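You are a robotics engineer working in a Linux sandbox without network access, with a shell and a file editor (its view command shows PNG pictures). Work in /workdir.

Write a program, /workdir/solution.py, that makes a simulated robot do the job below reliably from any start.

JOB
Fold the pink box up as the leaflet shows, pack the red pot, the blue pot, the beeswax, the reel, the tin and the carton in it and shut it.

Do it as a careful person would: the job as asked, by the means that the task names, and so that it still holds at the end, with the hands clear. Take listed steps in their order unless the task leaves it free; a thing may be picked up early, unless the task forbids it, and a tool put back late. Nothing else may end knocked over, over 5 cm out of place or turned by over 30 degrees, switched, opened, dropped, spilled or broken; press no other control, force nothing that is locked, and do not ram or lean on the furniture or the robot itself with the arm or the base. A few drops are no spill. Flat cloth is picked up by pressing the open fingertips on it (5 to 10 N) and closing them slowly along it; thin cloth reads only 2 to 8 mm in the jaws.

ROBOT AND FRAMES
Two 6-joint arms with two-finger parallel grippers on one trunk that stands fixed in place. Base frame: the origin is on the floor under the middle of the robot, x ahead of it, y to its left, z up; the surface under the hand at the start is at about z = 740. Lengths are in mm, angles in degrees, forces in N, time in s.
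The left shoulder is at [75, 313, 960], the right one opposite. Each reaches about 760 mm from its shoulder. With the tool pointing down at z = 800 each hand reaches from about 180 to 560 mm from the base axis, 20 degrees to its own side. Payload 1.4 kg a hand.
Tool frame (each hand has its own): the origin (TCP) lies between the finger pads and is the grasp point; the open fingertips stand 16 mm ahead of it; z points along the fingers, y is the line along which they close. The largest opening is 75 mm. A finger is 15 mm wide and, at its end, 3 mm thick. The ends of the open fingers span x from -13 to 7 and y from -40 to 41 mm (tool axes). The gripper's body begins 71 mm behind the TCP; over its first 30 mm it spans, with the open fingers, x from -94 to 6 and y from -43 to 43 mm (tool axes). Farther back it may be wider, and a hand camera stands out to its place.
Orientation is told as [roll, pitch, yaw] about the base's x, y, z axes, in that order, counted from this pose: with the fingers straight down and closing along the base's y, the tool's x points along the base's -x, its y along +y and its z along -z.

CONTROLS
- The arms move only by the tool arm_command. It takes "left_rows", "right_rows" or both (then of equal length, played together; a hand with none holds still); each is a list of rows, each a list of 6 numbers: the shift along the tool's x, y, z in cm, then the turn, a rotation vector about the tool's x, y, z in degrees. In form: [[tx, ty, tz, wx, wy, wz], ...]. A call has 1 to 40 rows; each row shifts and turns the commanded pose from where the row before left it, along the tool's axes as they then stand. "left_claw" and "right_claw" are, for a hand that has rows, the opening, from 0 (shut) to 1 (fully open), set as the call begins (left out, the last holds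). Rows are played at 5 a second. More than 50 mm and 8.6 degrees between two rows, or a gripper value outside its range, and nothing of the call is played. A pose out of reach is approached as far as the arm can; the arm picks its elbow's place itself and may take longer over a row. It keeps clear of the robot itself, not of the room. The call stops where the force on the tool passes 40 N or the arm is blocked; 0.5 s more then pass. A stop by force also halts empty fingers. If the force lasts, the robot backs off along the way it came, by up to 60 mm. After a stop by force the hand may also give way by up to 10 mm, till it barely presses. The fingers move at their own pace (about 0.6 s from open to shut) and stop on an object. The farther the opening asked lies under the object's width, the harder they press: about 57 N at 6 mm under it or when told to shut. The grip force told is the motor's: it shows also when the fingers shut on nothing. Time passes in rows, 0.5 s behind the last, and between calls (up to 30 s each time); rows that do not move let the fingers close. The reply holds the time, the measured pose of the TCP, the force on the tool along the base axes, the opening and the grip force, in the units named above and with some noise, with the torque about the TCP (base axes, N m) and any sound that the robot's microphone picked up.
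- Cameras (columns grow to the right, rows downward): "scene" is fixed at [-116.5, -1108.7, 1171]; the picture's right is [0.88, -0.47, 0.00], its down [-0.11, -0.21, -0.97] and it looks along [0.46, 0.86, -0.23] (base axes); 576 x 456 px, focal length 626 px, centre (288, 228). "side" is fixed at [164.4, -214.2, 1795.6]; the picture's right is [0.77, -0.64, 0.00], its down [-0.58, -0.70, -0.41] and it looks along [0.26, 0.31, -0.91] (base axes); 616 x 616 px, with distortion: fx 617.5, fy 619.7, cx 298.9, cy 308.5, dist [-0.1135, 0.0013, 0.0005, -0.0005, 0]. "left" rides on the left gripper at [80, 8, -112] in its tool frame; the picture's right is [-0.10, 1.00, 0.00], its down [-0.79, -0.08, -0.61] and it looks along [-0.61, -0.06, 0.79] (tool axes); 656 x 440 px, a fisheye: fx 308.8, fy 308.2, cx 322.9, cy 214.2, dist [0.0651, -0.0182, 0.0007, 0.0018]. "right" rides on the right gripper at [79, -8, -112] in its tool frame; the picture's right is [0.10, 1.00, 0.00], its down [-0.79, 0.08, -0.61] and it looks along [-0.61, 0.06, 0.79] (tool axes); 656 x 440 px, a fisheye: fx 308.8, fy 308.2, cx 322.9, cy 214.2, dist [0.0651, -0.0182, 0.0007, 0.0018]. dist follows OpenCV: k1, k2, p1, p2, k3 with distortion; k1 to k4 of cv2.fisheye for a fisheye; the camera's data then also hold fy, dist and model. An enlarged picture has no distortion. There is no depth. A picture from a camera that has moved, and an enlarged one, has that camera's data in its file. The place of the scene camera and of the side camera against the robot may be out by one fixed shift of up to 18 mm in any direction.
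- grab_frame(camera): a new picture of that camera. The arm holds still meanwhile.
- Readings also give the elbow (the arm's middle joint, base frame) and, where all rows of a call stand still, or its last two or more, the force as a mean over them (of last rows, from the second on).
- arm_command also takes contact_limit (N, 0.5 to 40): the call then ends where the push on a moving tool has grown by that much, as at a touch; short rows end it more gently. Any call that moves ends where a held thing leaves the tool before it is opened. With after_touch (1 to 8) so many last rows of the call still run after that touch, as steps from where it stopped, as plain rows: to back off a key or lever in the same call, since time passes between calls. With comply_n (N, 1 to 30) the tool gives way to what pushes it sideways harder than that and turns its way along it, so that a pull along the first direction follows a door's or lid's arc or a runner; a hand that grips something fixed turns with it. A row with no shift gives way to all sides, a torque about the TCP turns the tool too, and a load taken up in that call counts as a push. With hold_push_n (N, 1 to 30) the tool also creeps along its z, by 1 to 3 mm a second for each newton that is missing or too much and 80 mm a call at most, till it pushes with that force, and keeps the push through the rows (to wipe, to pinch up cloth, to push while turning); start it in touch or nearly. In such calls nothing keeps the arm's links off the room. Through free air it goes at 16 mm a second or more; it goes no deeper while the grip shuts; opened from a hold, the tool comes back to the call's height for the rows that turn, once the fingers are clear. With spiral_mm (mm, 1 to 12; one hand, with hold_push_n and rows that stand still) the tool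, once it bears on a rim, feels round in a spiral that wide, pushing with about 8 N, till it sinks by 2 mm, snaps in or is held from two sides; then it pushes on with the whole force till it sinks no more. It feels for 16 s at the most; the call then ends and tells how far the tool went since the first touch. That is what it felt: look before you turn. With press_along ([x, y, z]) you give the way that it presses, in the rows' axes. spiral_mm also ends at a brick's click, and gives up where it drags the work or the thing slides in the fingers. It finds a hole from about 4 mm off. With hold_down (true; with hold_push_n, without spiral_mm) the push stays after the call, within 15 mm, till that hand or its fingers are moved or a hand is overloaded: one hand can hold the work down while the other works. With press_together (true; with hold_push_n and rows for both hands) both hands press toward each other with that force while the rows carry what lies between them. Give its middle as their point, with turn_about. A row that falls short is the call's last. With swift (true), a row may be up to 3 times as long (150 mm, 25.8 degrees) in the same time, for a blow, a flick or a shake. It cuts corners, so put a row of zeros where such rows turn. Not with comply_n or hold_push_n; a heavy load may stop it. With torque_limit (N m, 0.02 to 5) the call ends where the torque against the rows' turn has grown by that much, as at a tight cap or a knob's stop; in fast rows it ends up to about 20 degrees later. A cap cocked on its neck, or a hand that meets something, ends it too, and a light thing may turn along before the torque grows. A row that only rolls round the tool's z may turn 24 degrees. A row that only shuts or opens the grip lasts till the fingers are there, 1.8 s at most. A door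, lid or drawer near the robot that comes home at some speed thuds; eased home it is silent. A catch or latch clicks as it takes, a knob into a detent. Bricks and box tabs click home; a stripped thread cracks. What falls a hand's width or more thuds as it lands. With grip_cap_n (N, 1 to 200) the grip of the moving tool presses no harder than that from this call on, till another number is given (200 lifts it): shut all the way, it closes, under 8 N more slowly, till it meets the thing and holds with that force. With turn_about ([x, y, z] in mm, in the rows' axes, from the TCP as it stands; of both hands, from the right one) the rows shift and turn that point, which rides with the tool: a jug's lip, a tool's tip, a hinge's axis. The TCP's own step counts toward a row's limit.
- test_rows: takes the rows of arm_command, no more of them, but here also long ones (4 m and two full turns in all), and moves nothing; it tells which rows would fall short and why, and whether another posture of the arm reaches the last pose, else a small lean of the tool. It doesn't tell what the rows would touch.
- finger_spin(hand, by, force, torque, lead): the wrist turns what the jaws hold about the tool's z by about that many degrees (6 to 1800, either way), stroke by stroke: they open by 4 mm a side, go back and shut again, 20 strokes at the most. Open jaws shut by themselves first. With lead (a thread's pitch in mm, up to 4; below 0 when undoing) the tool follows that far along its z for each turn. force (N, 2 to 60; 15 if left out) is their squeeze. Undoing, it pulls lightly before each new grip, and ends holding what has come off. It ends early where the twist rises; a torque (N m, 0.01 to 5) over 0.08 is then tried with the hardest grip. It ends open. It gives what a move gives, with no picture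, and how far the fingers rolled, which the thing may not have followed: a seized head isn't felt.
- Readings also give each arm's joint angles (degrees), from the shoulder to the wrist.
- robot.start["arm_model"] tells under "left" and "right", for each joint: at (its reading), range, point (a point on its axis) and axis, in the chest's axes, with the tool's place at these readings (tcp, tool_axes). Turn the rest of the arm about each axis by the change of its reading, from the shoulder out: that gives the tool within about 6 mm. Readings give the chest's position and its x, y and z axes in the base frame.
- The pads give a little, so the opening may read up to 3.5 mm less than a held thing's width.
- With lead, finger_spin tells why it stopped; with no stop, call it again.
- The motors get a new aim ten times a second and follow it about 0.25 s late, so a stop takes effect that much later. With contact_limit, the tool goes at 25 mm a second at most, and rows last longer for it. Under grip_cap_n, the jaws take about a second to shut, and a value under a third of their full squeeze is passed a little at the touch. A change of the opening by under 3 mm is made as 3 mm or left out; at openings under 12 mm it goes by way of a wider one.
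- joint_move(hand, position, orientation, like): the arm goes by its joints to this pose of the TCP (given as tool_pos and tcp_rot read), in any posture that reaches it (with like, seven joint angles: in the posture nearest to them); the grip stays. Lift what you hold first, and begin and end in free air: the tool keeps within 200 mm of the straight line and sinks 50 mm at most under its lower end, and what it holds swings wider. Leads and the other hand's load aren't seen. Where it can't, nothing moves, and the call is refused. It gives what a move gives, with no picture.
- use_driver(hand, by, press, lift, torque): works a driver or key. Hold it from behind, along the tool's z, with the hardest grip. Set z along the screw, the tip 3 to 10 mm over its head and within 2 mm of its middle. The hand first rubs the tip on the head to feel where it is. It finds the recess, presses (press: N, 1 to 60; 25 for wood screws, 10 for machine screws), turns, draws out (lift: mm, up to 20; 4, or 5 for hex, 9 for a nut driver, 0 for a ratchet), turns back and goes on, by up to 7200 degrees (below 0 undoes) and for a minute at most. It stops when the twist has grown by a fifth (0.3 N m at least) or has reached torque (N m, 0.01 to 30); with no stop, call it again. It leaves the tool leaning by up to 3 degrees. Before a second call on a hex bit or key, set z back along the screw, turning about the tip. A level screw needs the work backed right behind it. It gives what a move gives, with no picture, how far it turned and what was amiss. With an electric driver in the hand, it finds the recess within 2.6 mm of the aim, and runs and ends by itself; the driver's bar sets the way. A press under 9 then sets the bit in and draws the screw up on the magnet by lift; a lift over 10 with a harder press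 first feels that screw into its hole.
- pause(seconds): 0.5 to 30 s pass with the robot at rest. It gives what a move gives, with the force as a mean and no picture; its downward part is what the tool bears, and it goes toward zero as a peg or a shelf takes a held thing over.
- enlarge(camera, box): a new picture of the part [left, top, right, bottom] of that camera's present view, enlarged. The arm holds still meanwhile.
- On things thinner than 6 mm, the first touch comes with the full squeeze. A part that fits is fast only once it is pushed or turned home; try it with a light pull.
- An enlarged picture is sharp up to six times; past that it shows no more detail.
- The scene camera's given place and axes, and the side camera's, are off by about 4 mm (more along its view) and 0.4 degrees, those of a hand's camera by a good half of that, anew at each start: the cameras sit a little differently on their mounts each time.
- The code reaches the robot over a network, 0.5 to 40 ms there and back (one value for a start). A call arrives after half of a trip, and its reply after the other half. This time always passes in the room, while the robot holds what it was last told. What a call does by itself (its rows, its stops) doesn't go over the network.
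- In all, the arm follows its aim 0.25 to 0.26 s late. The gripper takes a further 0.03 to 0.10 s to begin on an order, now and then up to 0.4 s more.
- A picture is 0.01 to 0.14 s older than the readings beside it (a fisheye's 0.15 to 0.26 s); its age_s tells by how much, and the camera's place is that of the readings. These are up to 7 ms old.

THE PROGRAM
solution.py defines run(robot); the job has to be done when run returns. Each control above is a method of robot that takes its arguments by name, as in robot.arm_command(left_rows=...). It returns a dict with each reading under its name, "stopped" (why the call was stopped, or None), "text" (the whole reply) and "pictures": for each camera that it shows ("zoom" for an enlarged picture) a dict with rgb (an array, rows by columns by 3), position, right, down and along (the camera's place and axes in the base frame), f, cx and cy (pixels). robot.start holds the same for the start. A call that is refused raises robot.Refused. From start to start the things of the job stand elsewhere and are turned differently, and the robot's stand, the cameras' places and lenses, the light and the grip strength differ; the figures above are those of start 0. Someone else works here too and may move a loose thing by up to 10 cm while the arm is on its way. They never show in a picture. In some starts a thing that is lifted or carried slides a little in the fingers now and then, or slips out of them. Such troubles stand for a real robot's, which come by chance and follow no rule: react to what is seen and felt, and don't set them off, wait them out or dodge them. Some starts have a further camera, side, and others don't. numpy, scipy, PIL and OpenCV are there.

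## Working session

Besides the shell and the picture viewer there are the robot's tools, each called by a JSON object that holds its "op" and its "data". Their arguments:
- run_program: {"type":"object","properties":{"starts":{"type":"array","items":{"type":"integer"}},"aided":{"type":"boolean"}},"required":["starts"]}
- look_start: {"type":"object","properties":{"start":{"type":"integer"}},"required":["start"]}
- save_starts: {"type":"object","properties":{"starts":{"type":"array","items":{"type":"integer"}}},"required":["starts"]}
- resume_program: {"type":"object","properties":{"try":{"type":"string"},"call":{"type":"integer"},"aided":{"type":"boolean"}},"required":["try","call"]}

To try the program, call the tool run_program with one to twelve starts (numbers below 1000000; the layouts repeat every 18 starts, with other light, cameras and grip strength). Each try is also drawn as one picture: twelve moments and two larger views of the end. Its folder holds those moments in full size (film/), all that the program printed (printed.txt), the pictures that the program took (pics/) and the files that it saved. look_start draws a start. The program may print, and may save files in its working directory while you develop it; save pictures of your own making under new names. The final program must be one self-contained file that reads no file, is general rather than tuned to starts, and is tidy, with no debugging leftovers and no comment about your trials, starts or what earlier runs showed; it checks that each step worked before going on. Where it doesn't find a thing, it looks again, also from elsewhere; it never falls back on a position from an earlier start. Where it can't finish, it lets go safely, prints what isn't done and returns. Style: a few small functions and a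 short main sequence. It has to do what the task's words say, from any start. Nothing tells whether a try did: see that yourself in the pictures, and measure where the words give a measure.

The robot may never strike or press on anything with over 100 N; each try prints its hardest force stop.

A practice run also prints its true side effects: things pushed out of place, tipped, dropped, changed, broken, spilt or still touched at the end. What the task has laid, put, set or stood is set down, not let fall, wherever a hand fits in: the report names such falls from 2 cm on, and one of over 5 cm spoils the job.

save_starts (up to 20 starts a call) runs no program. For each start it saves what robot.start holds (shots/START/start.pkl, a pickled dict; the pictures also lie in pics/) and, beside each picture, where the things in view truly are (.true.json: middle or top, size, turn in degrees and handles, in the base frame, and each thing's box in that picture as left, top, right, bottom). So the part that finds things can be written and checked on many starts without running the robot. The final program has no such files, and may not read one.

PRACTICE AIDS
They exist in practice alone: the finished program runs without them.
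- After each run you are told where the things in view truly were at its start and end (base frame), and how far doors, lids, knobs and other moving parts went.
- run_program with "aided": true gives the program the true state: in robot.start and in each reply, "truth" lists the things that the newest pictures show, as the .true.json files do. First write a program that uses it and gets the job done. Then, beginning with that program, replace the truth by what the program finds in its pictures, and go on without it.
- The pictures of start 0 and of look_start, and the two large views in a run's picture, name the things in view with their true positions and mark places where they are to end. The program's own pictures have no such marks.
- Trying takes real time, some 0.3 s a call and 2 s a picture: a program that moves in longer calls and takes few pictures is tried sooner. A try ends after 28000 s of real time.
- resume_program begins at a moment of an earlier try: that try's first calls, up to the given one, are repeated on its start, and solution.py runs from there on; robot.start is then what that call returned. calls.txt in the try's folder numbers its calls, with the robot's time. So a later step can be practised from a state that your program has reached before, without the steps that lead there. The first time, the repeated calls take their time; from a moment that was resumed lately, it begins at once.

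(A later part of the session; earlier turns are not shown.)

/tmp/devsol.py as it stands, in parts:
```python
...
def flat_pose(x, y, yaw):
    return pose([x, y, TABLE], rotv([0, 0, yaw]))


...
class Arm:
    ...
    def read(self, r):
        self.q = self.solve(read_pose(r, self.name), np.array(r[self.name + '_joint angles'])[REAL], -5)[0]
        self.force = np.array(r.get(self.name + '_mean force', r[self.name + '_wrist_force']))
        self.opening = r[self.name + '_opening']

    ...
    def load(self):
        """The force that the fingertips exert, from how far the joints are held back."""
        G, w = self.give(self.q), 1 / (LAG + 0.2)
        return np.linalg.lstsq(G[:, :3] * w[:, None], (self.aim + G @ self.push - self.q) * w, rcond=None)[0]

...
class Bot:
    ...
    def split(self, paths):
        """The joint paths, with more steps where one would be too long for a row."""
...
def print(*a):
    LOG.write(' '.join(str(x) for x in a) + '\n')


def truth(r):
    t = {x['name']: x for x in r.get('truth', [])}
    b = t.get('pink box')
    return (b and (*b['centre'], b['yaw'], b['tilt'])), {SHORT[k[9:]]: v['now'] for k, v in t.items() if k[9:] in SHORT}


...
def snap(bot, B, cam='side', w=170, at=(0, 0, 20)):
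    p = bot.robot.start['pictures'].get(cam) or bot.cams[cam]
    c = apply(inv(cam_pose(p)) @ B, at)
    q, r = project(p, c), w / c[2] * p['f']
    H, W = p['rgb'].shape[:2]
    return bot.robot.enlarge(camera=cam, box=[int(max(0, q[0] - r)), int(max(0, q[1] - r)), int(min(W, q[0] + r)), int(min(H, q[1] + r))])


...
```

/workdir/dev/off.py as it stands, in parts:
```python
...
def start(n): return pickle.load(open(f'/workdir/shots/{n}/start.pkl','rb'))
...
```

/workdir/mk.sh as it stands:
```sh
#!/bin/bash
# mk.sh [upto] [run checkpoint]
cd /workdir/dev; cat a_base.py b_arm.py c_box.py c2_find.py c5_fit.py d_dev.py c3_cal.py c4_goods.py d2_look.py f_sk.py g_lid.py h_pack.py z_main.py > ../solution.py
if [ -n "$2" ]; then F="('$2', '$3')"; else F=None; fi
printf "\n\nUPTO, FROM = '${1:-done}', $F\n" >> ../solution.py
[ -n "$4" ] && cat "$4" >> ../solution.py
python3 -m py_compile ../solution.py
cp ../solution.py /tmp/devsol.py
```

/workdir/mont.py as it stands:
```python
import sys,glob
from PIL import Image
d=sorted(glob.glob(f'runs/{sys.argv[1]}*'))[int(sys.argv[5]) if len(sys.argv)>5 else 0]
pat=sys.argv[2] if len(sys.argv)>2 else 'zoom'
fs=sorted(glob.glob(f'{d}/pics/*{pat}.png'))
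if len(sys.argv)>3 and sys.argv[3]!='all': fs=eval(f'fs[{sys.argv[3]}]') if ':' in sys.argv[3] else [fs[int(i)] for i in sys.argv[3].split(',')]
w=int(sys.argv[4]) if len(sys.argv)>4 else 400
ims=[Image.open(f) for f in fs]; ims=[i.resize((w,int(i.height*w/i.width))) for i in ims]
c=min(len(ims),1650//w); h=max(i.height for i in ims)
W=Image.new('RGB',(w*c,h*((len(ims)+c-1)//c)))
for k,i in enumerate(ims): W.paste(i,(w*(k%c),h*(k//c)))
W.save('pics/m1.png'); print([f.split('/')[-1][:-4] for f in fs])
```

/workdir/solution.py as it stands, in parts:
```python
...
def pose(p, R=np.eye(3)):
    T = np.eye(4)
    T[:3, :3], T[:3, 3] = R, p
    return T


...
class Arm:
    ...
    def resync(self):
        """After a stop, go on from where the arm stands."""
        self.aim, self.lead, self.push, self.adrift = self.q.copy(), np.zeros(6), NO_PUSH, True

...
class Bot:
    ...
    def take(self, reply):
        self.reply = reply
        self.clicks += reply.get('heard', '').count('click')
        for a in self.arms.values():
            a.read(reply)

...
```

{"op": "run_program", "data": {"starts": [110,105], "aided": true}}

```text
start 110: the program ran to its end; ended at 813 s after 403 calls; force stops 0; side effects: none; picture: runs/099_start110/film.png
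truly, at the start (base frame, mm): pink box middle [446.0, -51.0, 741.0], turned -13.0 degrees; red pot middle [702.0, 137.0, 751.0], turned 158.0 degrees; pink box inside top [446.0, -49.0, 743.0], turned -13.0 degrees; blue pot middle [625.0, -87.0, 751.0], turned 131.0 degrees; beeswax middle [581.0, -231.0, 749.0], turned 137.0 degrees; reel middle [727.0, -65.0, 750.0], turned 64.0 degrees; tin middle [650.0, -266.0, 749.0], turned -176.0 degrees; carton middle [575.0, -318.0, 750.0], turned 4.0 degrees; pink box left back ear middle [372.0, 74.0, 741.0], turned to 0.0 degrees (shut 90.0, open 0.0); pink box left side middle [348.0, -28.0, 741.0], turned to -0.0 degrees (shut 90.0, open 0.0); pink box inner wall middle [409.0, -207.0, 741.0], turned to 0.0 degrees (shut 90.0, open 0.0); pink box left front ear middle [323.0, -133.0, 741.0], turned to -0.0 degrees (shut 90.0, open 0.0); pink box wall top middle [416.0, -181.0, 741.0], turned to -0.0 degrees (shut 90.0, open 0.0); pink box left lid wing middle [405.0, 174.0, 741.0], turned to 0.0 degrees (shut 90.0, open 0.0); pink box front wall middle [422.0, -154.0, 741.0], turned to -0.0 degrees (shut 90.0, open 0.0); pink box back wall middle [470.0, 52.0, 741.0], turned to -0.0 degrees (shut 90.0, open 0.0)
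truly, at the end (base frame, mm): pink box middle [383.0, -39.0, 741.0], turned 2.0 degrees; red pot middle [386.0, -187.0, 751.0], turned 85.0 degrees; pink box inside top [383.0, -37.0, 743.0], turned 2.0 degrees; blue pot middle [455.0, -175.0, 751.0], turned 128.0 degrees; beeswax middle [581.0, -231.0, 749.0], turned 137.0 degrees; reel middle [455.0, -297.0, 750.0], turned 47.0 degrees; tin middle [650.0, -266.0, 749.0], turned -176.0 degrees; carton middle [380.0, -273.0, 750.0], turned 5.0 degrees; pink box wall top middle [385.0, -117.0, 790.0], turned to 90.2 degrees (shut 90.0, open 0.0); pink box inner wall middle [385.0, -114.0, 766.0], turned to 89.0 degrees (shut 90.0, open 0.0); pink box front wall middle [386.0, -121.0, 766.0], turned to 89.4 degrees (shut 90.0, open 0.0); pink box left front ear middle [338.0, -119.0, 766.0], turned to 89.6 degrees (shut 90.0, open 0.0); pink box right front ear middle [433.0, -116.0, 766.0], turned to 89.6 degrees (shut 90.0, open 0.0); pink box left side middle [306.0, -42.0, 766.0], turned to 89.9 degrees (shut 90.0, open 0.0); pink box right side middle [460.0, -36.0, 766.0], turned to 89.2 degrees (shut 90.0, open 0.0); pink box left back ear middle [331.0, 37.0, 765.0], turned to 91.4 degrees (shut 90.0, open 0.0)
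truly, parts that move: pink box left back ear turns from 90 (shut) to 0 (open) degrees: 0 at the start, -77 to 172.1 on the way, 91.4 at the end; pink box left side turns from 90 (shut) to 0 (open) degrees: -0 at the start, -0 to 160.8 on the way, 89.9 at the end; pink box inner wall turns from 90 (shut) to 0 (open) degrees: 0 at the start, 0 to 112.2 on the way, 89 at the end; pink box left front ear turns from 90 (shut) to 0 (open) degrees: -0 at the start, -77 to 172.1 on the way, 89.6 at the end; pink box wall top turns from 90 (shut) to 0 (open) degrees: -0 at the start, -1.1 to 97.5 on the way, 90.2 at the end; pink box left lid wing turns from 90 (shut) to 0 (open) degrees: 0 at the start, 0 to 0.3 on the way, 0.2 at the end; pink box front wall turns from 90 (shut) to 0 (open) degrees: -0 at the start, -0.3 to 90.6 on the way, 89.4 at the end; pink box back wall turns from 90 (shut) to 0 (open) degrees: -0 at the start, -0.6 to 0.4 on the way, 0.1 at the end

start 105: the program ran to its end; ended at 878 s after 426 calls; force stops 0; side effects: none; picture: runs/099_start105/film.png
truly, at the start (base frame, mm): pink box middle [404.0, 57.0, 741.0], turned 10.0 degrees; red pot middle [595.0, -12.0, 751.0], turned 144.0 degrees; pink box inside top [404.0, 58.0, 743.0], turned 10.0 degrees; blue pot middle [632.0, 244.0, 751.0], turned -16.0 degrees; beeswax middle [653.0, -191.0, 749.0], turned 149.0 degrees; reel middle [719.0, 375.0, 750.0], turned -98.0 degrees; tin middle [609.0, -107.0, 749.0], turned 29.0 degrees; carton middle [610.0, 83.0, 750.0], turned 93.0 degrees; pink box left front ear middle [325.0, -67.0, 741.0], turned to -0.0 degrees (shut 90.0, open 0.0); pink box lid middle [367.0, 259.0, 741.0], turned to 0.0 degrees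 (shut 90.0, open 0.0); pink box left lid wing middle [278.0, 246.0, 741.0], turned to 0.0 degrees (shut 90.0, open 0.0); pink box back wall middle [385.0, 161.0, 741.0], turned to -0.0 degrees (shut 90.0, open 0.0); pink box left back ear middle [287.0, 142.0, 741.0], turned to 0.0 degrees (shut 90.0, open 0.0); pink box inner wall middle [433.0, -101.0, 741.0], turned to 0.0 degrees (shut 90.0, open 0.0); pink box wall top middle [428.0, -74.0, 741.0], turned to -0.0 degrees (shut 90.0, open 0.0); pink box front wall middle [423.0, -48.0, 741.0], turned to -0.0 degrees (shut 90.0, open 0.0)
truly, at the end (base frame, mm): pink box middle [397.0, -34.0, 741.0], turned 0.0 degrees; red pot middle [395.0, -170.0, 751.0], turned 138.0 degrees; pink box inside top [397.0, -33.0, 743.0], turned 0.0 degrees; blue pot middle [321.0, -182.0, 751.0], turned -72.0 degrees; beeswax middle [594.0, -187.0, 749.0], turned 144.0 degrees; reel middle [465.0, -171.0, 750.0], turned 175.0 degrees; tin middle [609.0, -107.0, 749.0], turned 29.0 degrees; carton middle [399.0, -313.0, 750.0], turned 27.0 degrees; pink box wall top middle [397.0, -113.0, 790.0], turned to 90.4 degrees (shut 90.0, open 0.0); pink box inner wall middle [397.0, -109.0, 766.0], turned to 88.8 degrees (shut 90.0, open 0.0); pink box front wall middle [397.0, -116.0, 766.0], turned to 89.4 degrees (shut 90.0, open 0.0); pink box right front ear middle [444.0, -113.0, 766.0], turned to 89.6 degrees (shut 90.0, open 0.0); pink box left front ear middle [349.0, -113.0, 766.0], turned to 89.6 degrees (shut 90.0, open 0.0); pink box right side middle [474.0, -35.0, 766.0], turned to 89.2 degrees (shut 90.0, open 0.0); pink box left side middle [320.0, -34.0, 766.0], turned to 89.2 degrees (shut 90.0, open 0.0); pink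 box right back ear middle [447.0, 43.0, 766.0], turned to 90.3 degrees (shut 90.0, open 0.0)
truly, parts that move: pink box left front ear turns from 90 (shut) to 0 (open) degrees: -0 at the start, -75.8 to 172.1 on the way, 89.6 at the end; pink box lid turns from 90 (shut) to 0 (open) degrees: 0 at the start, -0.3 to 0.3 on the way, -0.2 at the end; pink box left lid wing turns from 90 (shut) to 0 (open) degrees: 0 at the start, 0 to 0.6 on the way, 0.4 at the end; pink box back wall turns from 90 (shut) to 0 (open) degrees: -0 at the start, -0.3 to 1.8 on the way, 0.2 at the end; pink box left back ear turns from 90 (shut) to 0 (open) degrees: 0 at the start, -75.8 to 172.1 on the way, 91.7 at the end; pink box inner wall turns from 90 (shut) to 0 (open) degrees: 0 at the start, 0 to 102.4 on the way, 88.8 at the end; pink box wall top turns from 90 (shut) to 0 (open) degrees: -0 at the start, -0.6 to 97.5 on the way, 90.4 at the end; pink box front wall turns from 90 (shut) to 0 (open) degrees: -0 at the start, -0.3 to 90.7 on the way, 89.4 at the end
```

```bash
cd /workdir; grep -n "" runs/099_start110/log.txt | sed -n '/CHECKPOINT bears/,/CHECKPOINT tray/p' | cut -c1-200
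cat > /tmp/foreign.py <<'EOF'

_resume = resume
def resume(robot, run, name):
    bot = _resume(robot, run, name)
    bot.take(robot.start)
    bot.last = robot.start
    bot.box = pose([-1, 11, 0]) @ bot.box
    bot.arms[bot.front].resync()
    bot.arms[bot.back].aim = bot.arms[bot.back].q.copy()
    return bot
_hold = hold
def hold(bot, h, v, *a, **k):
    if bot.held is None:
        _hold(bot, h, v, *a, **k)
EOF
./mk.sh tray 099_start110 raised /tmp/foreign.py; grep -n "def take" -A8 solution.py | head -30
```

```text
126:CHECKPOINT bears 262 t=511
127:hold l (-18,35,1) d(-2,1,-2) e(3,3,-0) F(0,-1,-24) o0 | [382, -39, 741, 2] bear+=90.8 bear-=91.5 side+=85.2 side-=86.6
128:   look 46 t=524 wrong=0.012 (386,-35,2) (382,-39,741,2,0) front=0.2/0 roll=1.1/1
129:landed r (-2,-159,1) d(-2,-1,1) e(-1,0,1) F(-1,-1,-10) o70 | [382, -39, 741, 2] 
130:closed r (-3,-159,0) d(-3,-8,0) e(-8,3,3) F(2,3,-9) o58 | [382, -39, 741, 2] 
131:pry r (-3,-157,-0) d(-3,-6,-2) e(-10,8,1) F(1,2,-19) o51 | [382, -39, 741, 2] 
132:rolled 10 r (-3,-156,6) d(-3,-9,-2) e(-13,3,-1) F(2,2,-22) o50 | [382, -39, 741, 2] inner=8.0 top=7.7
133:rolled 19 r (-3,-153,10) d(-3,-8,-1) e(-13,6,-3) F(1,3,-20) o50 | [382, -39, 741, 2] inner=13.1 top=13.2
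134:rolled 29 r (-3,-152,13) d(-3,-8,-2) e(-14,4,-4) F(3,3,-19) o46 | [382, -39, 741, 2] inner=27.4 top=9.7
135:   look 47 t=551 wrong=0.019 (387,-34,1) (382,-39,741,2,0) front=1.6/-0 roll=7.2/10
136:edge r (2,-157,30) d(2,-10,0) e(-15,-8,-6) F(0,4,-5) o75 | [382, -39, 741, 2] fear+=85.7 inner=10.4 top=-0.1
137:front r (-5,-141,53) d(-5,-0,-0) e(5,2,1) F(-1,1,2) o75 | [382, -39, 741, 2] front=9.7 inner=15.6 top=4.7
138:front r (-2,-124,61) d(-2,-7,-2) e(-9,-2,-3) F(-2,4,2) o75 | [382, -39, 741, 2] front=17.0 inner=20.8 top=8.6
139:front r (0,-97,62) d(0,-10,-2) e(-15,-2,-9) F(-2,5,0) o75 | [382, -39, 741, 2] front=39.2 inner=12.0 top=3.3
140:front r (1,-66,75) d(1,-1,8) e(5,-5,-7) F(-2,4,-2) o75 | [382, -39, 741, 2] fear+=87.9 front=77.3 top=1.4
141:front rest r (-3,-180,84) d(-3,0,-2) e(1,-1,2) F(4,-1,-0) o75 | [382, -39, 741, 2] front=35.6
142:   look 48 t=570 wrong=0.019 (385,-35,2) (382,-39,741,2,0) front=35.1/36 roll=13.2/13
143:CHECKPOINT raised 291 t=570
144:up r (-4,-81,52) d(-4,-4,-1) e(1,1,-2) F(-0,2,-6) o55 | [382, -39, 741, 2] fear+=90.8 front=90.6 inner=29.5 top=19.0
145:roll 90 w=55 r (-4,-71,36) d(-4,-4,-5) e(2,4,-3) F(0,0,-5) o55 | [382, -39, 741, 2] fear+=93.3 top=52.3
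146:roll 105 w=49 r (-3,-72,30) d(-3,-5,-5) e(-4,0,-2) F(1,0,-3) o50 | [382, -39, 741, 2] top=74.3
147:roll 120 w=42 r (-3,-73,25) d(-3,-7,-5) e(-6,1,0) F(1,-0,-2) o43 | [383, -39, 741, 2] fear+=91.3 fear-=91.3 inner=28.4 side-=90.1 top=96.6
148:roll 135 w=35 r (-2,-70,22) d(-2,-3,-3) e(3,-1,-1) F(3,-1,-5) o35 | [383, -39, 741, 2] inner=37.0
149:roll 150 w=27 r (-2,-73,14) d(-2,-3,-6) e(1,0,-1) F(2,-0,-4) o27 | [383, -39, 741, 2] inner=55.7
150:   stop: stopped in row 4 (right hand): the held thing left the tool; the comma []
151:low r (-2,-74,15) d(0,0,-0) e(0,-1,-0) F(-1,-1,-0) o20 | [383, -39, 741, 2] inner=81.7 top=83.4
152:squeeze r (-1,-78,31) d(-1,0,1) e(4,3,1) F(-4,-1,-0) o9 | [383, -39, 741, 2] inner=111.2 top=68.8
153:stroke r (-2,-79,27) d(-2,-0,15) e(0,4,3) F(1,1,-28) o9 | [383, -39, 741, 2] 
154:squeeze r (0,-79,32) d(0,-0,2) e(-1,-2,2) F(-4,-1,-1) o8 | [383, -39, 741, 2] 
155:stroke r (0,-80,1) d(0,-2,-11) e(-6,-5,2) F(1,0,-20) o9 | [383, -39, 741, 2] inner=94.5 top=86.0 heard: click, click
156:open r (-1,-76,9) d(-1,-2,-5) e(-9,4,-1) F(2,2,0) o30 | [383, -39, 741, 2] 
157:seated r (-3,-77,47) d(-3,-2,-1) e(-5,5,-1) F(-0,-1,-27) o60 | [383, -39, 741, 2] inner=89.9 top=90.4
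158:   look 49 t=634 wrong=0.027 (386,-36,2) (383,-39,741,2,0) front=88.2/89 roll=180.9/179
159:CHECKPOINT tray 324 t=646
272:    def take(self, reply):
273-        self.reply = reply
274-        self.clicks += reply.get('heard', '').count('click')
275-        for a in self.arms.values():
276-            a.read(reply)
277-
278-    def plan(self, ways, step, turn):
279-        """Joint paths of equal length that lead the hands straight from waypoint to waypoint."""
280-        paths = {h: [(self.arms[h].aim, self.arms[h].push)] for h in ways}
```

{"op": "resume_program", "data": {"try": "098_start110", "call": 314, "aided": true}}

```text
start 110: the program ran to its end; ended at 668 s after 33 calls; force stops 0; side effects: none; picture: runs/100_start110/film.png
truly, at the start (base frame, mm): pink box middle [446.0, -51.0, 741.0], turned -13.0 degrees; red pot middle [702.0, 137.0, 751.0], turned 158.0 degrees; pink box inside top [446.0, -49.0, 743.0], turned -13.0 degrees; blue pot middle [625.0, -87.0, 751.0], turned 131.0 degrees; beeswax middle [581.0, -231.0, 749.0], turned 137.0 degrees; reel middle [727.0, -65.0, 750.0], turned 64.0 degrees; tin middle [650.0, -266.0, 749.0], turned -176.0 degrees; carton middle [575.0, -318.0, 750.0], turned 4.0 degrees; pink box left back ear middle [372.0, 74.0, 741.0], turned to 0.0 degrees (shut 90.0, open 0.0); pink box left side middle [348.0, -28.0, 741.0], turned to -0.0 degrees (shut 90.0, open 0.0); pink box inner wall middle [409.0, -207.0, 741.0], turned to 0.0 degrees (shut 90.0, open 0.0); pink box left front ear middle [323.0, -133.0, 741.0], turned to -0.0 degrees (shut 90.0, open 0.0); pink box wall top middle [416.0, -181.0, 741.0], turned to -0.0 degrees (shut 90.0, open 0.0); pink box left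 lid wing middle [405.0, 174.0, 741.0], turned to 0.0 degrees (shut 90.0, open 0.0); pink box front wall middle [422.0, -154.0, 741.0], turned to -0.0 degrees (shut 90.0, open 0.0); pink box back wall middle [470.0, 52.0, 741.0], turned to -0.0 degrees (shut 90.0, open 0.0)
truly, at the end (base frame, mm): pink box middle [385.0, -38.0, 741.0], turned 2.0 degrees; red pot middle [702.0, 137.0, 751.0], turned 158.0 degrees; pink box inside top [385.0, -36.0, 743.0], turned 2.0 degrees; blue pot middle [625.0, -87.0, 751.0], turned 131.0 degrees; beeswax middle [581.0, -231.0, 749.0], turned 137.0 degrees; reel middle [727.0, -65.0, 750.0], turned 64.0 degrees; tin middle [650.0, -266.0, 749.0], turned -176.0 degrees; carton middle [575.0, -318.0, 750.0], turned 4.0 degrees; pink box lid flap middle [373.0, 264.0, 742.0], turned to 0.2 degrees (shut 90.0, open 0.0); pink box left lid wing middle [286.0, 167.0, 742.0], turned to 0.2 degrees (shut 90.0, open 0.0); pink box lid middle [377.0, 168.0, 742.0], turned to -0.2 degrees (shut 90.0, open 0.0); purple t-shirt middle [497.0, 569.0, 765.0], its own corners (two of the hem, then the upper outer ends) [[430.0, 567.0, 742.0], [496.0, 544.0, 767.0], [474.0, 649.0, 741.0], [476.0, 491.0, 741.0]], the middle of its top edge [567.0, 641.0, 741.0], 20% lying open; pink box left front ear middle [341.0, -118.0, 766.0], turned to 89.6 degrees (shut 90.0, open 0.0); pink box wall top middle [389.0, -116.0, 790.0], turned to 90.5 degrees (shut 90.0, open 0.0); pink box front wall middle [389.0, -120.0, 766.0], turned to 89.4 degrees (shut 90.0, open 0.0); pink box right lid wing middle [467.0, 175.0, 742.0], turned to 0.4 degrees (shut 90.0, open 0.0)
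truly, parts that move: pink box left back ear turns from 90 (shut) to 0 (open) degrees: 0 at the start, -76.5 to 172.1 on the way, 91.5 at the end; pink box left side turns from 90 (shut) to 0 (open) degrees: -0 at the start, -0 to 160.7 on the way, 89.9 at the end; pink box inner wall turns from 90 (shut) to 0 (open) degrees: 0 at the start, 0 to 111.4 on the way, 88.6 at the end; pink box left front ear turns from 90 (shut) to 0 (open) degrees: -0 at the start, -76.5 to 172.1 on the way, 89.6 at the end; pink box wall top turns from 90 (shut) to 0 (open) degrees: -0 at the start, -0.9 to 97.4 on the way, 90.5 at the end; pink box left lid wing turns from 90 (shut) to 0 (open) degrees: 0 at the start, 0 to 0.3 on the way, 0.2 at the end; pink box front wall turns from 90 (shut) to 0 (open) degrees: -0 at the start, -0.3 to 90.6 on the way, 89.4 at the end; pink box back wall turns from 90 (shut) to 0 (open) degrees: -0 at the start, -0.7 to 0.4 on the way, 0.1 at the end
```

```bash
cd /workdir; cat runs/100_start110/log.txt | cut -c1-200; cat runs/100_start110/calls.txt | tail -36 | tr '\n' ';'; echo; sed -n 313,388p runs/098_start110/calls.txt | tr '\n' ';'; ls runs/098_start110/film; cat runs/098_start110/pics/358_right.json
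```

```text
   look 1 t=602 wrong=0.025 (387,-34,2) (385,-38,741,2,0) front=36.5/38 roll=12.6/13
CHECKPOINT raised 295 t=602
up r (-1,-81,54) d(-1,-3,0) e(-2,4,-3) F(-1,2,-6) o55 | [385, -38, 741, 2] fear+=92.8 front=90.6 inner=30.4 top=16.4
roll 90 w=55 r (-1,-69,35) d(-1,-2,-5) e(-0,2,-3) F(-1,-0,-5) o55 | [385, -38, 741, 2] top=52.8
roll 105 w=49 r (-1,-71,31) d(-1,-5,-4) e(-9,2,-4) F(-1,0,-3) o50 | [385, -38, 741, 2] front=88.9 top=73.0
roll 120 w=42 r (-1,-72,25) d(-1,-6,-5) e(-13,1,-2) F(-0,0,-2) o43 | [385, -38, 741, 2] fear+=91.3 fear-=91.3 side-=89.8 top=94.7
roll 135 w=35 r (-1,-70,21) d(-1,-2,-3) e(-3,3,-1) F(4,0,-5) o35 | [385, -38, 741, 2] inner=38.9 top=97.0
roll 150 w=27 r (-1,-72,15) d(-1,-2,-5) e(-3,1,-1) F(3,0,-4) o27 | [385, -38, 741, 2] inner=55.2
low r (-2,-73,15) d(-2,-1,-1) e(4,7,-3) F(3,2,-4) o20 | [385, -38, 741, 2] inner=71.3 top=89.9
   stop: stopped in row 2 (right hand): the held thing left the tool; the comma []
squeeze r (-0,-79,30) d(-1,-1,0) e(1,3,-0) F(-1,-0,-0) o8 | [385, -38, 741, 2] inner=111.4 top=68.6
stroke r (0,-80,1) d(0,-2,-11) e(-5,1,1) F(-1,-0,-15) o9 | [385, -38, 741, 2] inner=94.7 top=85.8 heard: click, click
open r (-2,-75,8) d(-2,-1,-6) e(-8,5,0) F(2,1,-1) o30 | [385, -38, 741, 2] 
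seated r (-4,-77,47) d(-4,-2,-1) e(-5,5,-2) F(-1,-1,-27) o60 | [385, -39, 741, 2] inner=88.7 top=90.5
   look 2 t=655 wrong=0.024 (389,-35,2) (385,-39,741,2,0) front=88.5/89 roll=181.0/179
CHECKPOINT tray 324 t=668
312 598.3 s arm_command;313 599.3 s pause;314 599.3 s grab_frame;315 600.5 s arm_command;316 601.2 s joint_move;317 602.2 s pause;318 602.2 s grab_frame;319 606.2 s arm_command;320 607.5 s arm_command;321 611.3 s arm_command;322 612.4 s arm_command;323 613.7 s arm_command;324 615.0 s arm_command;325 616.4 s arm_command;326 617.9 s arm_command;327 619.2 s arm_command;328 620.9 s arm_command;329 624.3 s arm_command;330 625.0 s arm_command;331 626.7 s arm_command;332 628.3 s arm_command;333 631.6 s arm_command;334 634.4 s arm_command;335 635.5 s arm_command;336 637.0 s arm_command;337 640.6 s arm_command;338 641.3 s joint_move;339 646.1 s arm_command;340 650.1 s arm_command;341 654.2 s arm_command;342 655.2 s pause;343 655.2 s grab_frame;344 659.4 s arm_command;345 663.6 s arm_command;346 667.0 s arm_command;347 667.8 s joint_move;
313 599.3 s pause;314 599.3 s grab_frame;315 603.1 s arm_command;316 604.4 s arm_command;317 608.0 s arm_command;318 609.1 s arm_command;319 610.4 s arm_command;320 611.8 s arm_command;321 613.1 s arm_command;322 614.6 s arm_command;323 616.6 s arm_command;324 620.0 s arm_command;325 622.0 s arm_command;326 625.4 s arm_command;327 627.4 s arm_command;328 628.9 s arm_command;329 632.3 s arm_command;330 635.0 s arm_command;331 635.9 s arm_command;332 637.7 s arm_command;333 639.2 s arm_command;334 643.0 s arm_command;335 646.3 s arm_command;336 647.2 s arm_command;337 649.0 s arm_command;338 650.5 s arm_command;339 653.4 s arm_command;340 656.0 s arm_command;341 657.5 s arm_command;342 659.2 s arm_command;343 660.7 s arm_command;344 665.5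 s arm_command;345 668.9 s arm_command;346 669.6 s arm_command;347 670.7 s arm_command;348 672.2 s arm_command;349 673.5 s arm_command;350 674.3 s joint_move;351 675.3 s pause;352 675.3 s grab_frame;353 679.7 s arm_command;354 681.2 s arm_command;355 683.2 s arm_command;356 685.0 s arm_command;357 686.6 s arm_command;358 687.9 s arm_command;359 689.5 s arm_command;360 691.3 s arm_command;361 692.8 s arm_command;362 696.2 s arm_command;363 698.9 s arm_command;364 699.8 s arm_command;365 701.6 s arm_command;366 703.1 s arm_command;367 706.9 s arm_command;368 710.3 s arm_command;369 711.7 s arm_command;370 713.4 s arm_command;371 715.0 s arm_command;372 718.1 s arm_command;373 721.4 s arm_command;374 722.1 s arm_command;375 723.6 s arm_command;376 725.3 s arm_command;377 726.8 s arm_command;378 731.4 s arm_command;379 735.6 s arm_command;380 736.7 s arm_command;381 738.3 s arm_command;382 739.6 s arm_command;383 740.3 s joint_move;384 741.3 s pause;385 741.3 s grab_frame;386 746.2 s arm_command;387 747.7 s arm_command;388 749.9 s arm_command;00_0s.png
01_39s.png
02_89s.png
03_153s.png
04_214s.png
05_299s.png
06_422s.png
07_579s.png
08_756s.png
09_938s.png
10_1101s.png
11_1227s.png
{"position": [295.7, -173.5, 948.6], "right": [-0.164, 0.9865, -0.0054], "down": [0.7007, 0.1204, 0.7033], "along": [0.6944, 0.1116, -0.7109], "f": 308.8, "cx": 322.9, "cy": 214.2, "fy": 308.2, "dist": [0.0651, -0.0182, 0.0007, 0.0018], "model": "fisheye", "age_s": 0.222}
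```

```bash
cd /workdir; cat > /tmp/probe.py <<'EOF'

def run(robot):
    r = robot.start
    print({k: v for k, v in r.items() if k.startswith('right_') or k in ('stopped', 'heard')})
    cams = pickle.load(open('/workdir/runs/099_start110/ck_raised.pkl', 'rb'))[1]['pictures']
    class B: pass
    b = B(); b.robot = robot; b.cams = cams; robot.start.setdefault('pictures', {})
    for cam in ('side', 'scene'):
        x = snap(b, flat_pose(385, -38, 2), cam, 100, (0, -75, 30))
        print(truth(x))
    x = robot.grab_frame(camera='right')
    print(truth(x))
    x = robot.grab_frame(camera='left')
    print(truth(x))
EOF
./mk.sh tray 099_start110 raised /tmp/probe.py
```

```text
(no output)
```

{"op": "resume_program", "data": {"try": "098_start110", "call": 324, "aided": true}}

```text
start 110: the program ran to its end; ended at 620 s after 4 calls; force stops 0; side effects: kit box is still touched; kit box front is still touched; kit box inner is still touched; picture: runs/101_start110/film.png
truly, at the start (base frame, mm): pink box middle [446.0, -51.0, 741.0], turned -13.0 degrees; red pot middle [702.0, 137.0, 751.0], turned 158.0 degrees; pink box inside top [446.0, -49.0, 743.0], turned -13.0 degrees; blue pot middle [625.0, -87.0, 751.0], turned 131.0 degrees; beeswax middle [581.0, -231.0, 749.0], turned 137.0 degrees; reel middle [727.0, -65.0, 750.0], turned 64.0 degrees; tin middle [650.0, -266.0, 749.0], turned -176.0 degrees; carton middle [575.0, -318.0, 750.0], turned 4.0 degrees; pink box left back ear middle [372.0, 74.0, 741.0], turned to 0.0 degrees (shut 90.0, open 0.0); pink box left side middle [348.0, -28.0, 741.0], turned to -0.0 degrees (shut 90.0, open 0.0); pink box inner wall middle [409.0, -207.0, 741.0], turned to 0.0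 degrees (shut 90.0, open 0.0); pink box left front ear middle [323.0, -133.0, 741.0], turned to -0.0 degrees (shut 90.0, open 0.0); pink box wall top middle [416.0, -181.0, 741.0], turned to -0.0 degrees (shut 90.0, open 0.0); pink box left lid wing middle [405.0, 174.0, 741.0], turned to 0.0 degrees (shut 90.0, open 0.0); pink box front wall middle [422.0, -154.0, 741.0], turned to -0.0 degrees (shut 90.0, open 0.0); pink box back wall middle [470.0, 52.0, 741.0], turned to -0.0 degrees (shut 90.0, open 0.0)
truly, at the end (base frame, mm): pink box middle [385.0, -37.0, 741.0], turned 2.0 degrees; red pot middle [702.0, 137.0, 751.0], turned 158.0 degrees; pink box inside top [385.0, -36.0, 743.0], turned 2.0 degrees; blue pot middle [625.0, -87.0, 751.0], turned 131.0 degrees; beeswax middle [581.0, -231.0, 749.0], turned 137.0 degrees; reel middle [727.0, -65.0, 750.0], turned 64.0 degrees; tin middle [650.0, -266.0, 749.0], turned -176.0 degrees; carton middle [575.0, -318.0, 750.0], turned 4.0 degrees; pink box inner wall middle [388.0, -106.0, 767.0], turned to 75.3 degrees (shut 90.0, open 0.0); pink box front wall middle [388.0, -119.0, 766.0], turned to 88.6 degrees (shut 90.0, open 0.0); pink box wall top middle [388.0, -116.0, 790.0], turned to 87.6 degrees (shut 90.0, open 0.0); pink box left front ear middle [341.0, -118.0, 765.0], turned to 89.5 degrees (shut 90.0, open 0.0); pink box right front ear middle [436.0, -114.0, 766.0], turned to 89.5 degrees (shut 90.0, open 0.0); pink box left back ear middle [332.0, 38.0, 765.0], turned to 91.5 degrees (shut 90.0, open 0.0); pink box back wall middle [380.0, 68.0, 741.0], turned to 0.2 degrees (shut 90.0, open 0.0); pink box left side middle [308.0, -40.0, 766.0], turned to 90.1 degrees (shut 90.0, open 0.0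)
truly, parts that move: pink box left back ear turns from 90 (shut) to 0 (open) degrees: 0 at the start, 0 to 91.6 on the way, 91.5 at the end; pink box left side turns from 90 (shut) to 0 (open) degrees: -0 at the start, -0 to 90.1 on the way, 90.1 at the end; pink box inner wall turns from 90 (shut) to 0 (open) degrees: 0 at the start, 0 to 75.3 on the way, 75.3 at the end; pink box left front ear turns from 90 (shut) to 0 (open) degrees: -0 at the start, -0 to 94.4 on the way, 89.5 at the end; pink box wall top turns from 90 (shut) to 0 (open) degrees: -0 at the start, -0 to 97.5 on the way, 87.6 at the end; pink box left lid wing turns from 90 (shut) to 0 (open) degrees: 0 at the start, 0 to 0 on the way, 0 at the end; pink box front wall turns from 90 (shut) to 0 (open) degrees: -0 at the start, -0 to 90.6 on the way, 88.6 at the end; pink box back wall turns from 90 (shut) to 0 (open) degrees: -0 at the start, -0 to 0.3 on the way, 0.2 at the end
```

```bash
cd /workdir; cat runs/101_start110/log.txt | cut -c1-600; python3 mont.py 101_start110 "" "-4:" 800; ls runs/101_start110/pics
```

```text
{'stopped': None, 'right_tool_pos': [385.4, -109.8, 769.1], 'right_tcp_rot': [1.8, 1.9, 3.8], 'right_wrist_force': [0.3, 0.2, 0.4], 'right_ft_torque': [0.14, 0.08, -0.03], 'right_opening': 21.0, 'right_grip_force': 7.9, 'right_joint angles': [26.7, 45.7, 0.0, 90.8, 44.5, 87.6, 22.9], 'right_elbow': [247.2, -205.9, 1143.9]}
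((385.0, -37.0, 741.0, 2.0, 0), {'inner': 75.3, 'front': 88.6, 'top': 87.6, 'fear-': 89.5, 'fear+': 89.5, 'bear-': 91.5, 'back': 0.2, 'side-': 90.1})
((385.0, -37.0, 741.0, 2.0, 0), {'inner': 75.3, 'front': 88.6, 'top': 87.6, 'fear-': 89.5, 'fear+': 89.5, 'bear-': 91.5, 'back': 0.2, 'side-': 90.1})
((385.0, -37.0, 741.0, 2.0, 0), {'inner': 75.3, 'front': 88.6, 'top': 87.6, 'fear-': 89.5, 'fear+': 89.5, 'bear-': 91.5, 'back': 0.2, 'side-': 90.1})
((385.0, -37.0, 741.0, 2.0, 0), {'inner': 75.3, 'front': 88.6, 'top': 87.6, 'fear-': 89.5, 'fear+': 89.5, 'bear-': 91.5, 'back': 0.2, 'side-': 90.1})
['372_zoom', '373_zoom', '374_right', '375_left']
372_zoom.json
372_zoom.png
373_zoom.json
373_zoom.png
374_right.json
374_right.png
375_left.json
375_left.png
```

{"op": "resume_program", "data": {"try": "098_start110", "call": 328, "aided": true}}

```text
start 110: the program ran to its end; ended at 629 s after 4 calls; force stops 0; side effects: kit box is still touched; kit box front is still touched; kit box inner is still touched; picture: runs/102_start110/film.png
truly, at the start (base frame, mm): pink box middle [446.0, -51.0, 741.0], turned -13.0 degrees; red pot middle [702.0, 137.0, 751.0], turned 158.0 degrees; pink box inside top [446.0, -49.0, 743.0], turned -13.0 degrees; blue pot middle [625.0, -87.0, 751.0], turned 131.0 degrees; beeswax middle [581.0, -231.0, 749.0], turned 137.0 degrees; reel middle [727.0, -65.0, 750.0], turned 64.0 degrees; tin middle [650.0, -266.0, 749.0], turned -176.0 degrees; carton middle [575.0, -318.0, 750.0], turned 4.0 degrees; pink box left back ear middle [372.0, 74.0, 741.0], turned to 0.0 degrees (shut 90.0, open 0.0); pink box left side middle [348.0, -28.0, 741.0], turned to -0.0 degrees (shut 90.0, open 0.0); pink box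 inner wall middle [409.0, -207.0, 741.0], turned to 0.0 degrees (shut 90.0, open 0.0); pink box left front ear middle [323.0, -133.0, 741.0], turned to -0.0 degrees (shut 90.0, open 0.0); pink box wall top middle [416.0, -181.0, 741.0], turned to -0.0 degrees (shut 90.0, open 0.0); pink box left lid wing middle [405.0, 174.0, 741.0], turned to 0.0 degrees (shut 90.0, open 0.0); pink box front wall middle [422.0, -154.0, 741.0], turned to -0.0 degrees (shut 90.0, open 0.0); pink box back wall middle [470.0, 52.0, 741.0], turned to -0.0 degrees (shut 90.0, open 0.0)
truly, at the end (base frame, mm): pink box middle [385.0, -37.0, 741.0], turned 2.0 degrees; red pot middle [702.0, 137.0, 751.0], turned 158.0 degrees; pink box inside top [385.0, -35.0, 743.0], turned 2.0 degrees; blue pot middle [625.0, -87.0, 751.0], turned 131.0 degrees; beeswax middle [581.0, -231.0, 749.0], turned 137.0 degrees; reel middle [727.0, -65.0, 750.0], turned 64.0 degrees; tin middle [650.0, -266.0, 749.0], turned -176.0 degrees; carton middle [575.0, -318.0, 750.0], turned 4.0 degrees; pink box wall top middle [388.0, -115.0, 791.0], turned to 68.7 degrees (shut 90.0, open 0.0); pink box inner wall middle [388.0, -112.0, 768.0], turned to 111.3 degrees (shut 90.0, open 0.0); pink box front wall middle [388.0, -119.0, 766.0], turned to 90.0 degrees (shut 90.0, open 0.0); pink box left front ear middle [341.0, -117.0, 765.0], turned to 89.6 degrees (shut 90.0, open 0.0); pink box left back ear middle [332.0, 38.0, 765.0], turned to 91.5 degrees (shut 90.0, open 0.0); pink box back wall middle [381.0, 69.0, 742.0], turned to 0.3 degrees (shut 90.0, open 0.0); pink box left side middle [309.0, -40.0, 766.0], turned to 90.0 degrees (shut 90.0, open 0.0); pink box right back ear middle [432.0, 42.0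, 766.0], turned to 91.5 degrees (shut 90.0, open 0.0)
truly, parts that move: pink box left back ear turns from 90 (shut) to 0 (open) degrees: 0 at the start, 0 to 91.5 on the way, 91.5 at the end; pink box left side turns from 90 (shut) to 0 (open) degrees: -0 at the start, -0 to 90.1 on the way, 90 at the end; pink box inner wall turns from 90 (shut) to 0 (open) degrees: 0 at the start, 0 to 111.3 on the way, 111.3 at the end; pink box left front ear turns from 90 (shut) to 0 (open) degrees: -0 at the start, -0 to 89.6 on the way, 89.6 at the end; pink box wall top turns from 90 (shut) to 0 (open) degrees: -0 at the start, -0 to 87.6 on the way, 68.7 at the end; pink box left lid wing turns from 90 (shut) to 0 (open) degrees: 0 at the start, 0 to 0 on the way, 0 at the end; pink box front wall turns from 90 (shut) to 0 (open) degrees: -0 at the start, -0 to 90 on the way, 90 at the end; pink box back wall turns from 90 (shut) to 0 (open) degrees: -0 at the start, -0 to 0.3 on the way, 0.3 at the end
```

```bash
cd /workdir; cat runs/102_start110/log.txt | cut -c1-600 | head -2; python3 mont.py 102_start110 "" "-4:" 800
```

```text
{'stopped': None, 'right_tool_pos': [386.4, -116.2, 787.6], 'right_tcp_rot': [1.8, 1.1, 4.0], 'right_wrist_force': [0.4, 1.1, -1.6], 'right_mean force': [0.39, 1.27, -0.63], 'right_ft_torque': [-0.19, 0.26, 0.06], 'right_opening': 8.7, 'right_grip_force': 41.0, 'right_joint angles': [25.9, 42.6, 0.0, 91.5, 46.3, 87.9, 21.9], 'right_elbow': [239.0, -213.0, 1154.1]}
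((385.0, -37.0, 741.0, 2.0, 0), {'top': 68.7, 'inner': 111.3, 'front': 90.0, 'fear-': 89.6, 'bear-': 91.5, 'back': 0.3, 'side-': 90.0, 'bear+': 91.5})
['377_zoom', '378_zoom', '379_right', '380_left']
```

View /workdir/pics/m1.png

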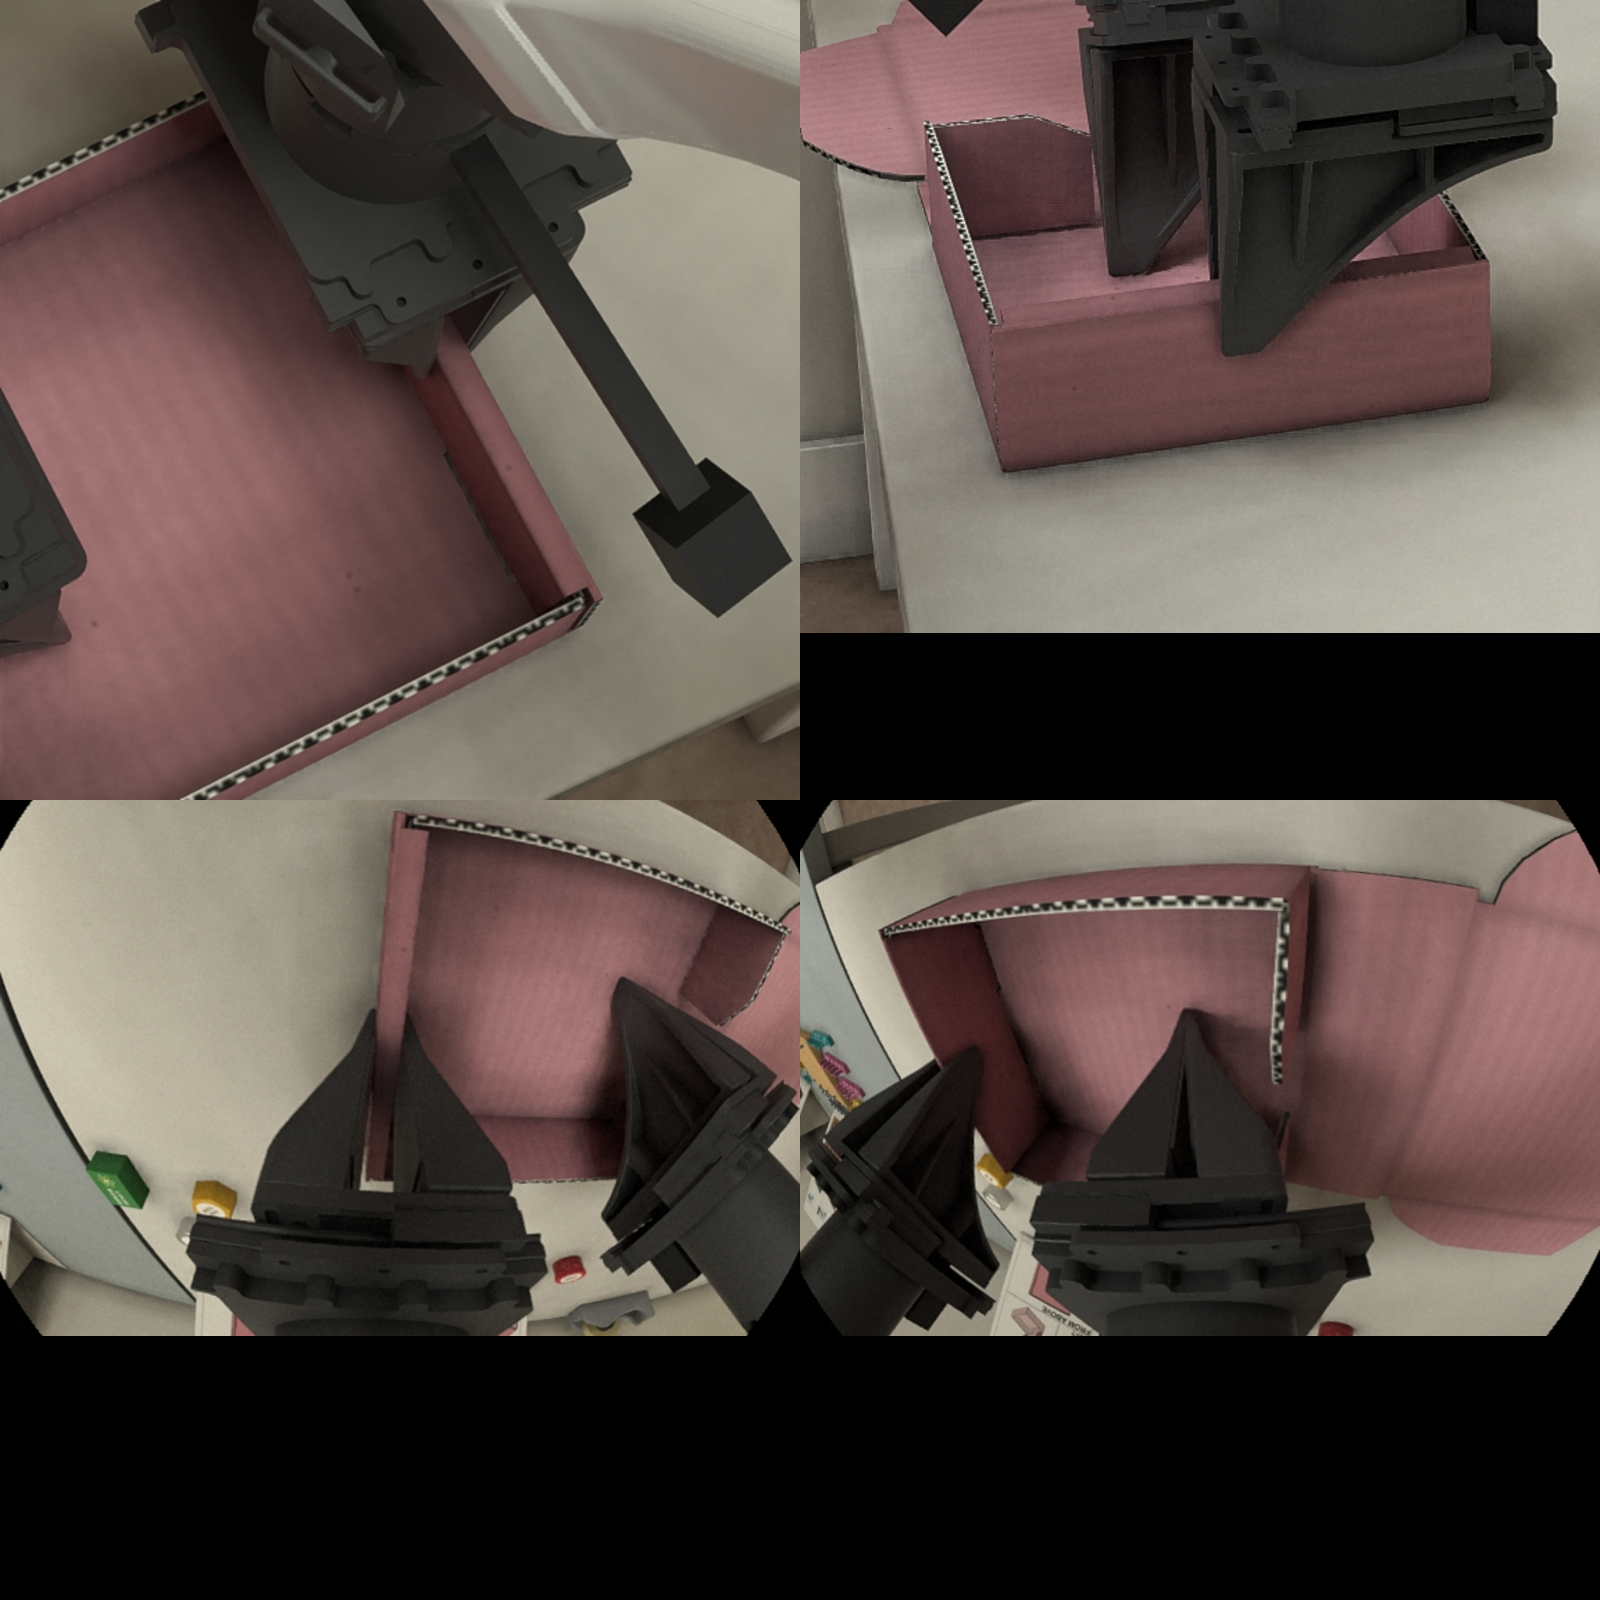

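```bash
cd /workdir; cat > x6.py <<'EOF'
import glob,re,sys,collections
rows=[]
for f in sorted(glob.glob('runs/*/log.txt')):
    n=int(f.split('/')[1][:3])
    if n<int(sys.argv[1]): continue
    L=open(f).read().splitlines()
    out=[];
    for l in L:
        if l.startswith('low '): out.append('|')
        if l.startswith('stroke'):
            m=re.search(r'\((-?\d+),(-?\d+),(-?\d+)\).*F\((.*?)\) o(\d+)',l)
            out.append(f"z{m[3]}v{m[2]}F{m[4].split(',')[2]}"+'c'*l.count('click'))
    if out: print(f.split('/')[1],' '.join(out))
EOF
python3 x6.py 70 | cut -c1-200
```

```text
070_start0 |
071_start0 | z14v-81F-12 z7v-83F-30cc
079_start1 | z15v-80F-14 z8v-83F-31cc | z5v-83F-9 z2v-85F-28
079_start16 | z16v-80F-13 z7v-82F-30cc
079_start8 | z16v-81F-11 z0v-83F-27cc
080_start1 | z16v-81F-13 z9v-83F-31cc
080_start10 | z15v-80F-13 z-1v-81F-26cc
080_start12 | z15v-80F-14 z8v-82F-31 | z37v-65F-24 z38v-63F-5 | z17v-72F-13 z10v-74F-32 | z19v-70F-12 z12v-71F-32 | z18v-71F-13 z11v-73F-32 | z20v-68F-14 z13v-70F-33 | z12v-84F-12 z5v-85F-29 | z12v-83
080_start16 | z16v-79F-13 z7v-81F-30cc
080_start2 | z7v-81F-7 z-0v-83F-27 | z19v-78F-14 z12v-80F-34 | z17v-76F-15 z10v-79F-33 | z18v-76F-14 z12v-78F-33 | z19v-75F-15 z12v-77F-33 | z4v-89F-7 z1v-89F-28 | z5v-82F-7 z0v-83F-29 | z16v-79F-13 z
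080_start8 | z31v-79F-20 z3v-79F-1 | z20v-76F-14 z14v-77F-34 | z20v-75F-15 z14v-76F-33 | z19v-72F-14 z13v-75F-33 | z19v-72F-15 z13v-73F-33 | z12v-79F-13 z6v-81F-30 | z3v-89F-8 z1v-90F-29
081_start12 | z13v-76F-6 z13v-77F-7 z12v-77F-13 z11v-77F-17
082_start12 z12v-79F-12 z11v-79F-18 z9v-81F-26
083_start12 z20v-79F-6 z18v-79F-12cc z14v-79F-17 z11v-79F-24 z6v-81F-30
087_start0 | z23v-80F-27 z22v-82F-30 z2v-81F-16cc
087_start11 | z1v-79F-15cc
087_start13 | z11v-75F-21 z2v-77F-20 z28v-80F-26 z2v-80F-28cc
087_start14 | z11v-77F-19 z20v-79F3 z8v-81F-13cc
087_start15 | z2v-82F-16cc
087_start17 | z27v-80F-28 z3v-81F-22cc
087_start3 | z3v-80F-17cc
087_start4 | z3v-81F-16cc
087_start5 | z2v-81F-15cc
087_start6 | z2v-80F-15cc
087_start7 | z1v-81F-14cc
087_start9 | z1v-81F-15cc
089_start18 | z2v-81F-16cc
089_start20 | z27v-79F-28 z1v-79F-21cc
089_start21 | z2v-81F-16cc
089_start22 | z3v-80F-17cc
089_start25 | z25v-81F-26 z0v-81F-20cc
089_start26 | z3v-81F-16cc
089_start29 | z1v-81F-15cc
089_start30 | z2v-80F-15cc
089_start31 | z3v-79F-16cc
089_start32 | z3v-80F-18cc
089_start33 | z3v-80F-16cc
089_start35 | z4v-79F-1
090_start36 | z3v-78F-15 z26v-82F-31 z3v-80F-14cc
090_start37 | z2v-81F-15cc
090_start38 | z5v-77F-17 z1v-80F-18cc
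090_start39 | z3v-80F-16cc
090_start41 | z2v-80F-14cc
090_start42 | z1v-79F-15cc
090_start45 | z1v-80F-14cc
090_start46 | z2v-81F-17cc
090_start49 | z3v-80F-17cc
090_start52 | z1v-80F-15cc
090_start67 | z3v-80F-17cc
091_start54 | z3v-81F-16cc
091_start55 | z2v-80F-15cc
091_start58 | z24v-80F-26 z3v-80F-22cc
091_start61 | z1v-82F-15cc
091_start62 | z3v-81F-16cc
091_start63 | z1v-81F-15cc
091_start64 | z1v-79F-15cc
091_start65 | z1v-79F-15cc
091_start66 | z2v-81F-16cc
091_start68 | z3v-77F-16 z3v-79F-21cc
091_start69 | z2v-82F-16
091_start71 | z4v-82F-16cc
096_start90 | z2v-79F-16cc
096_start91 | z3v-80F-15cc
096_start92 | z2v-80F-15cc
096_start93 | z3v-80F0
096_start94 | z2v-80F-16cc
096_start95 | z14v-81F-22 z2v-81F-20
096_start96 | z1v-79F-15cc
096_start97 | z3v-81F-1
096_start98 | z27v-80F-29 z2v-80F-20cc
096_start99 | z0v-77F-14 z-0v-80F-18cc
097_start100 | z2v-80F-16cc
097_start101 | z14v-80F-20 z1v-80F-20cc
097_start102 | z2v-80F-14cc
097_start103 | z2v-80F-15cc
097_start97 | z1v-80F-14cc
099_start105 | z2v-81F-17cc
099_start110 | z27v-79F-28 z1v-80F-20cc
100_start110 | z1v-80F-15cc
```

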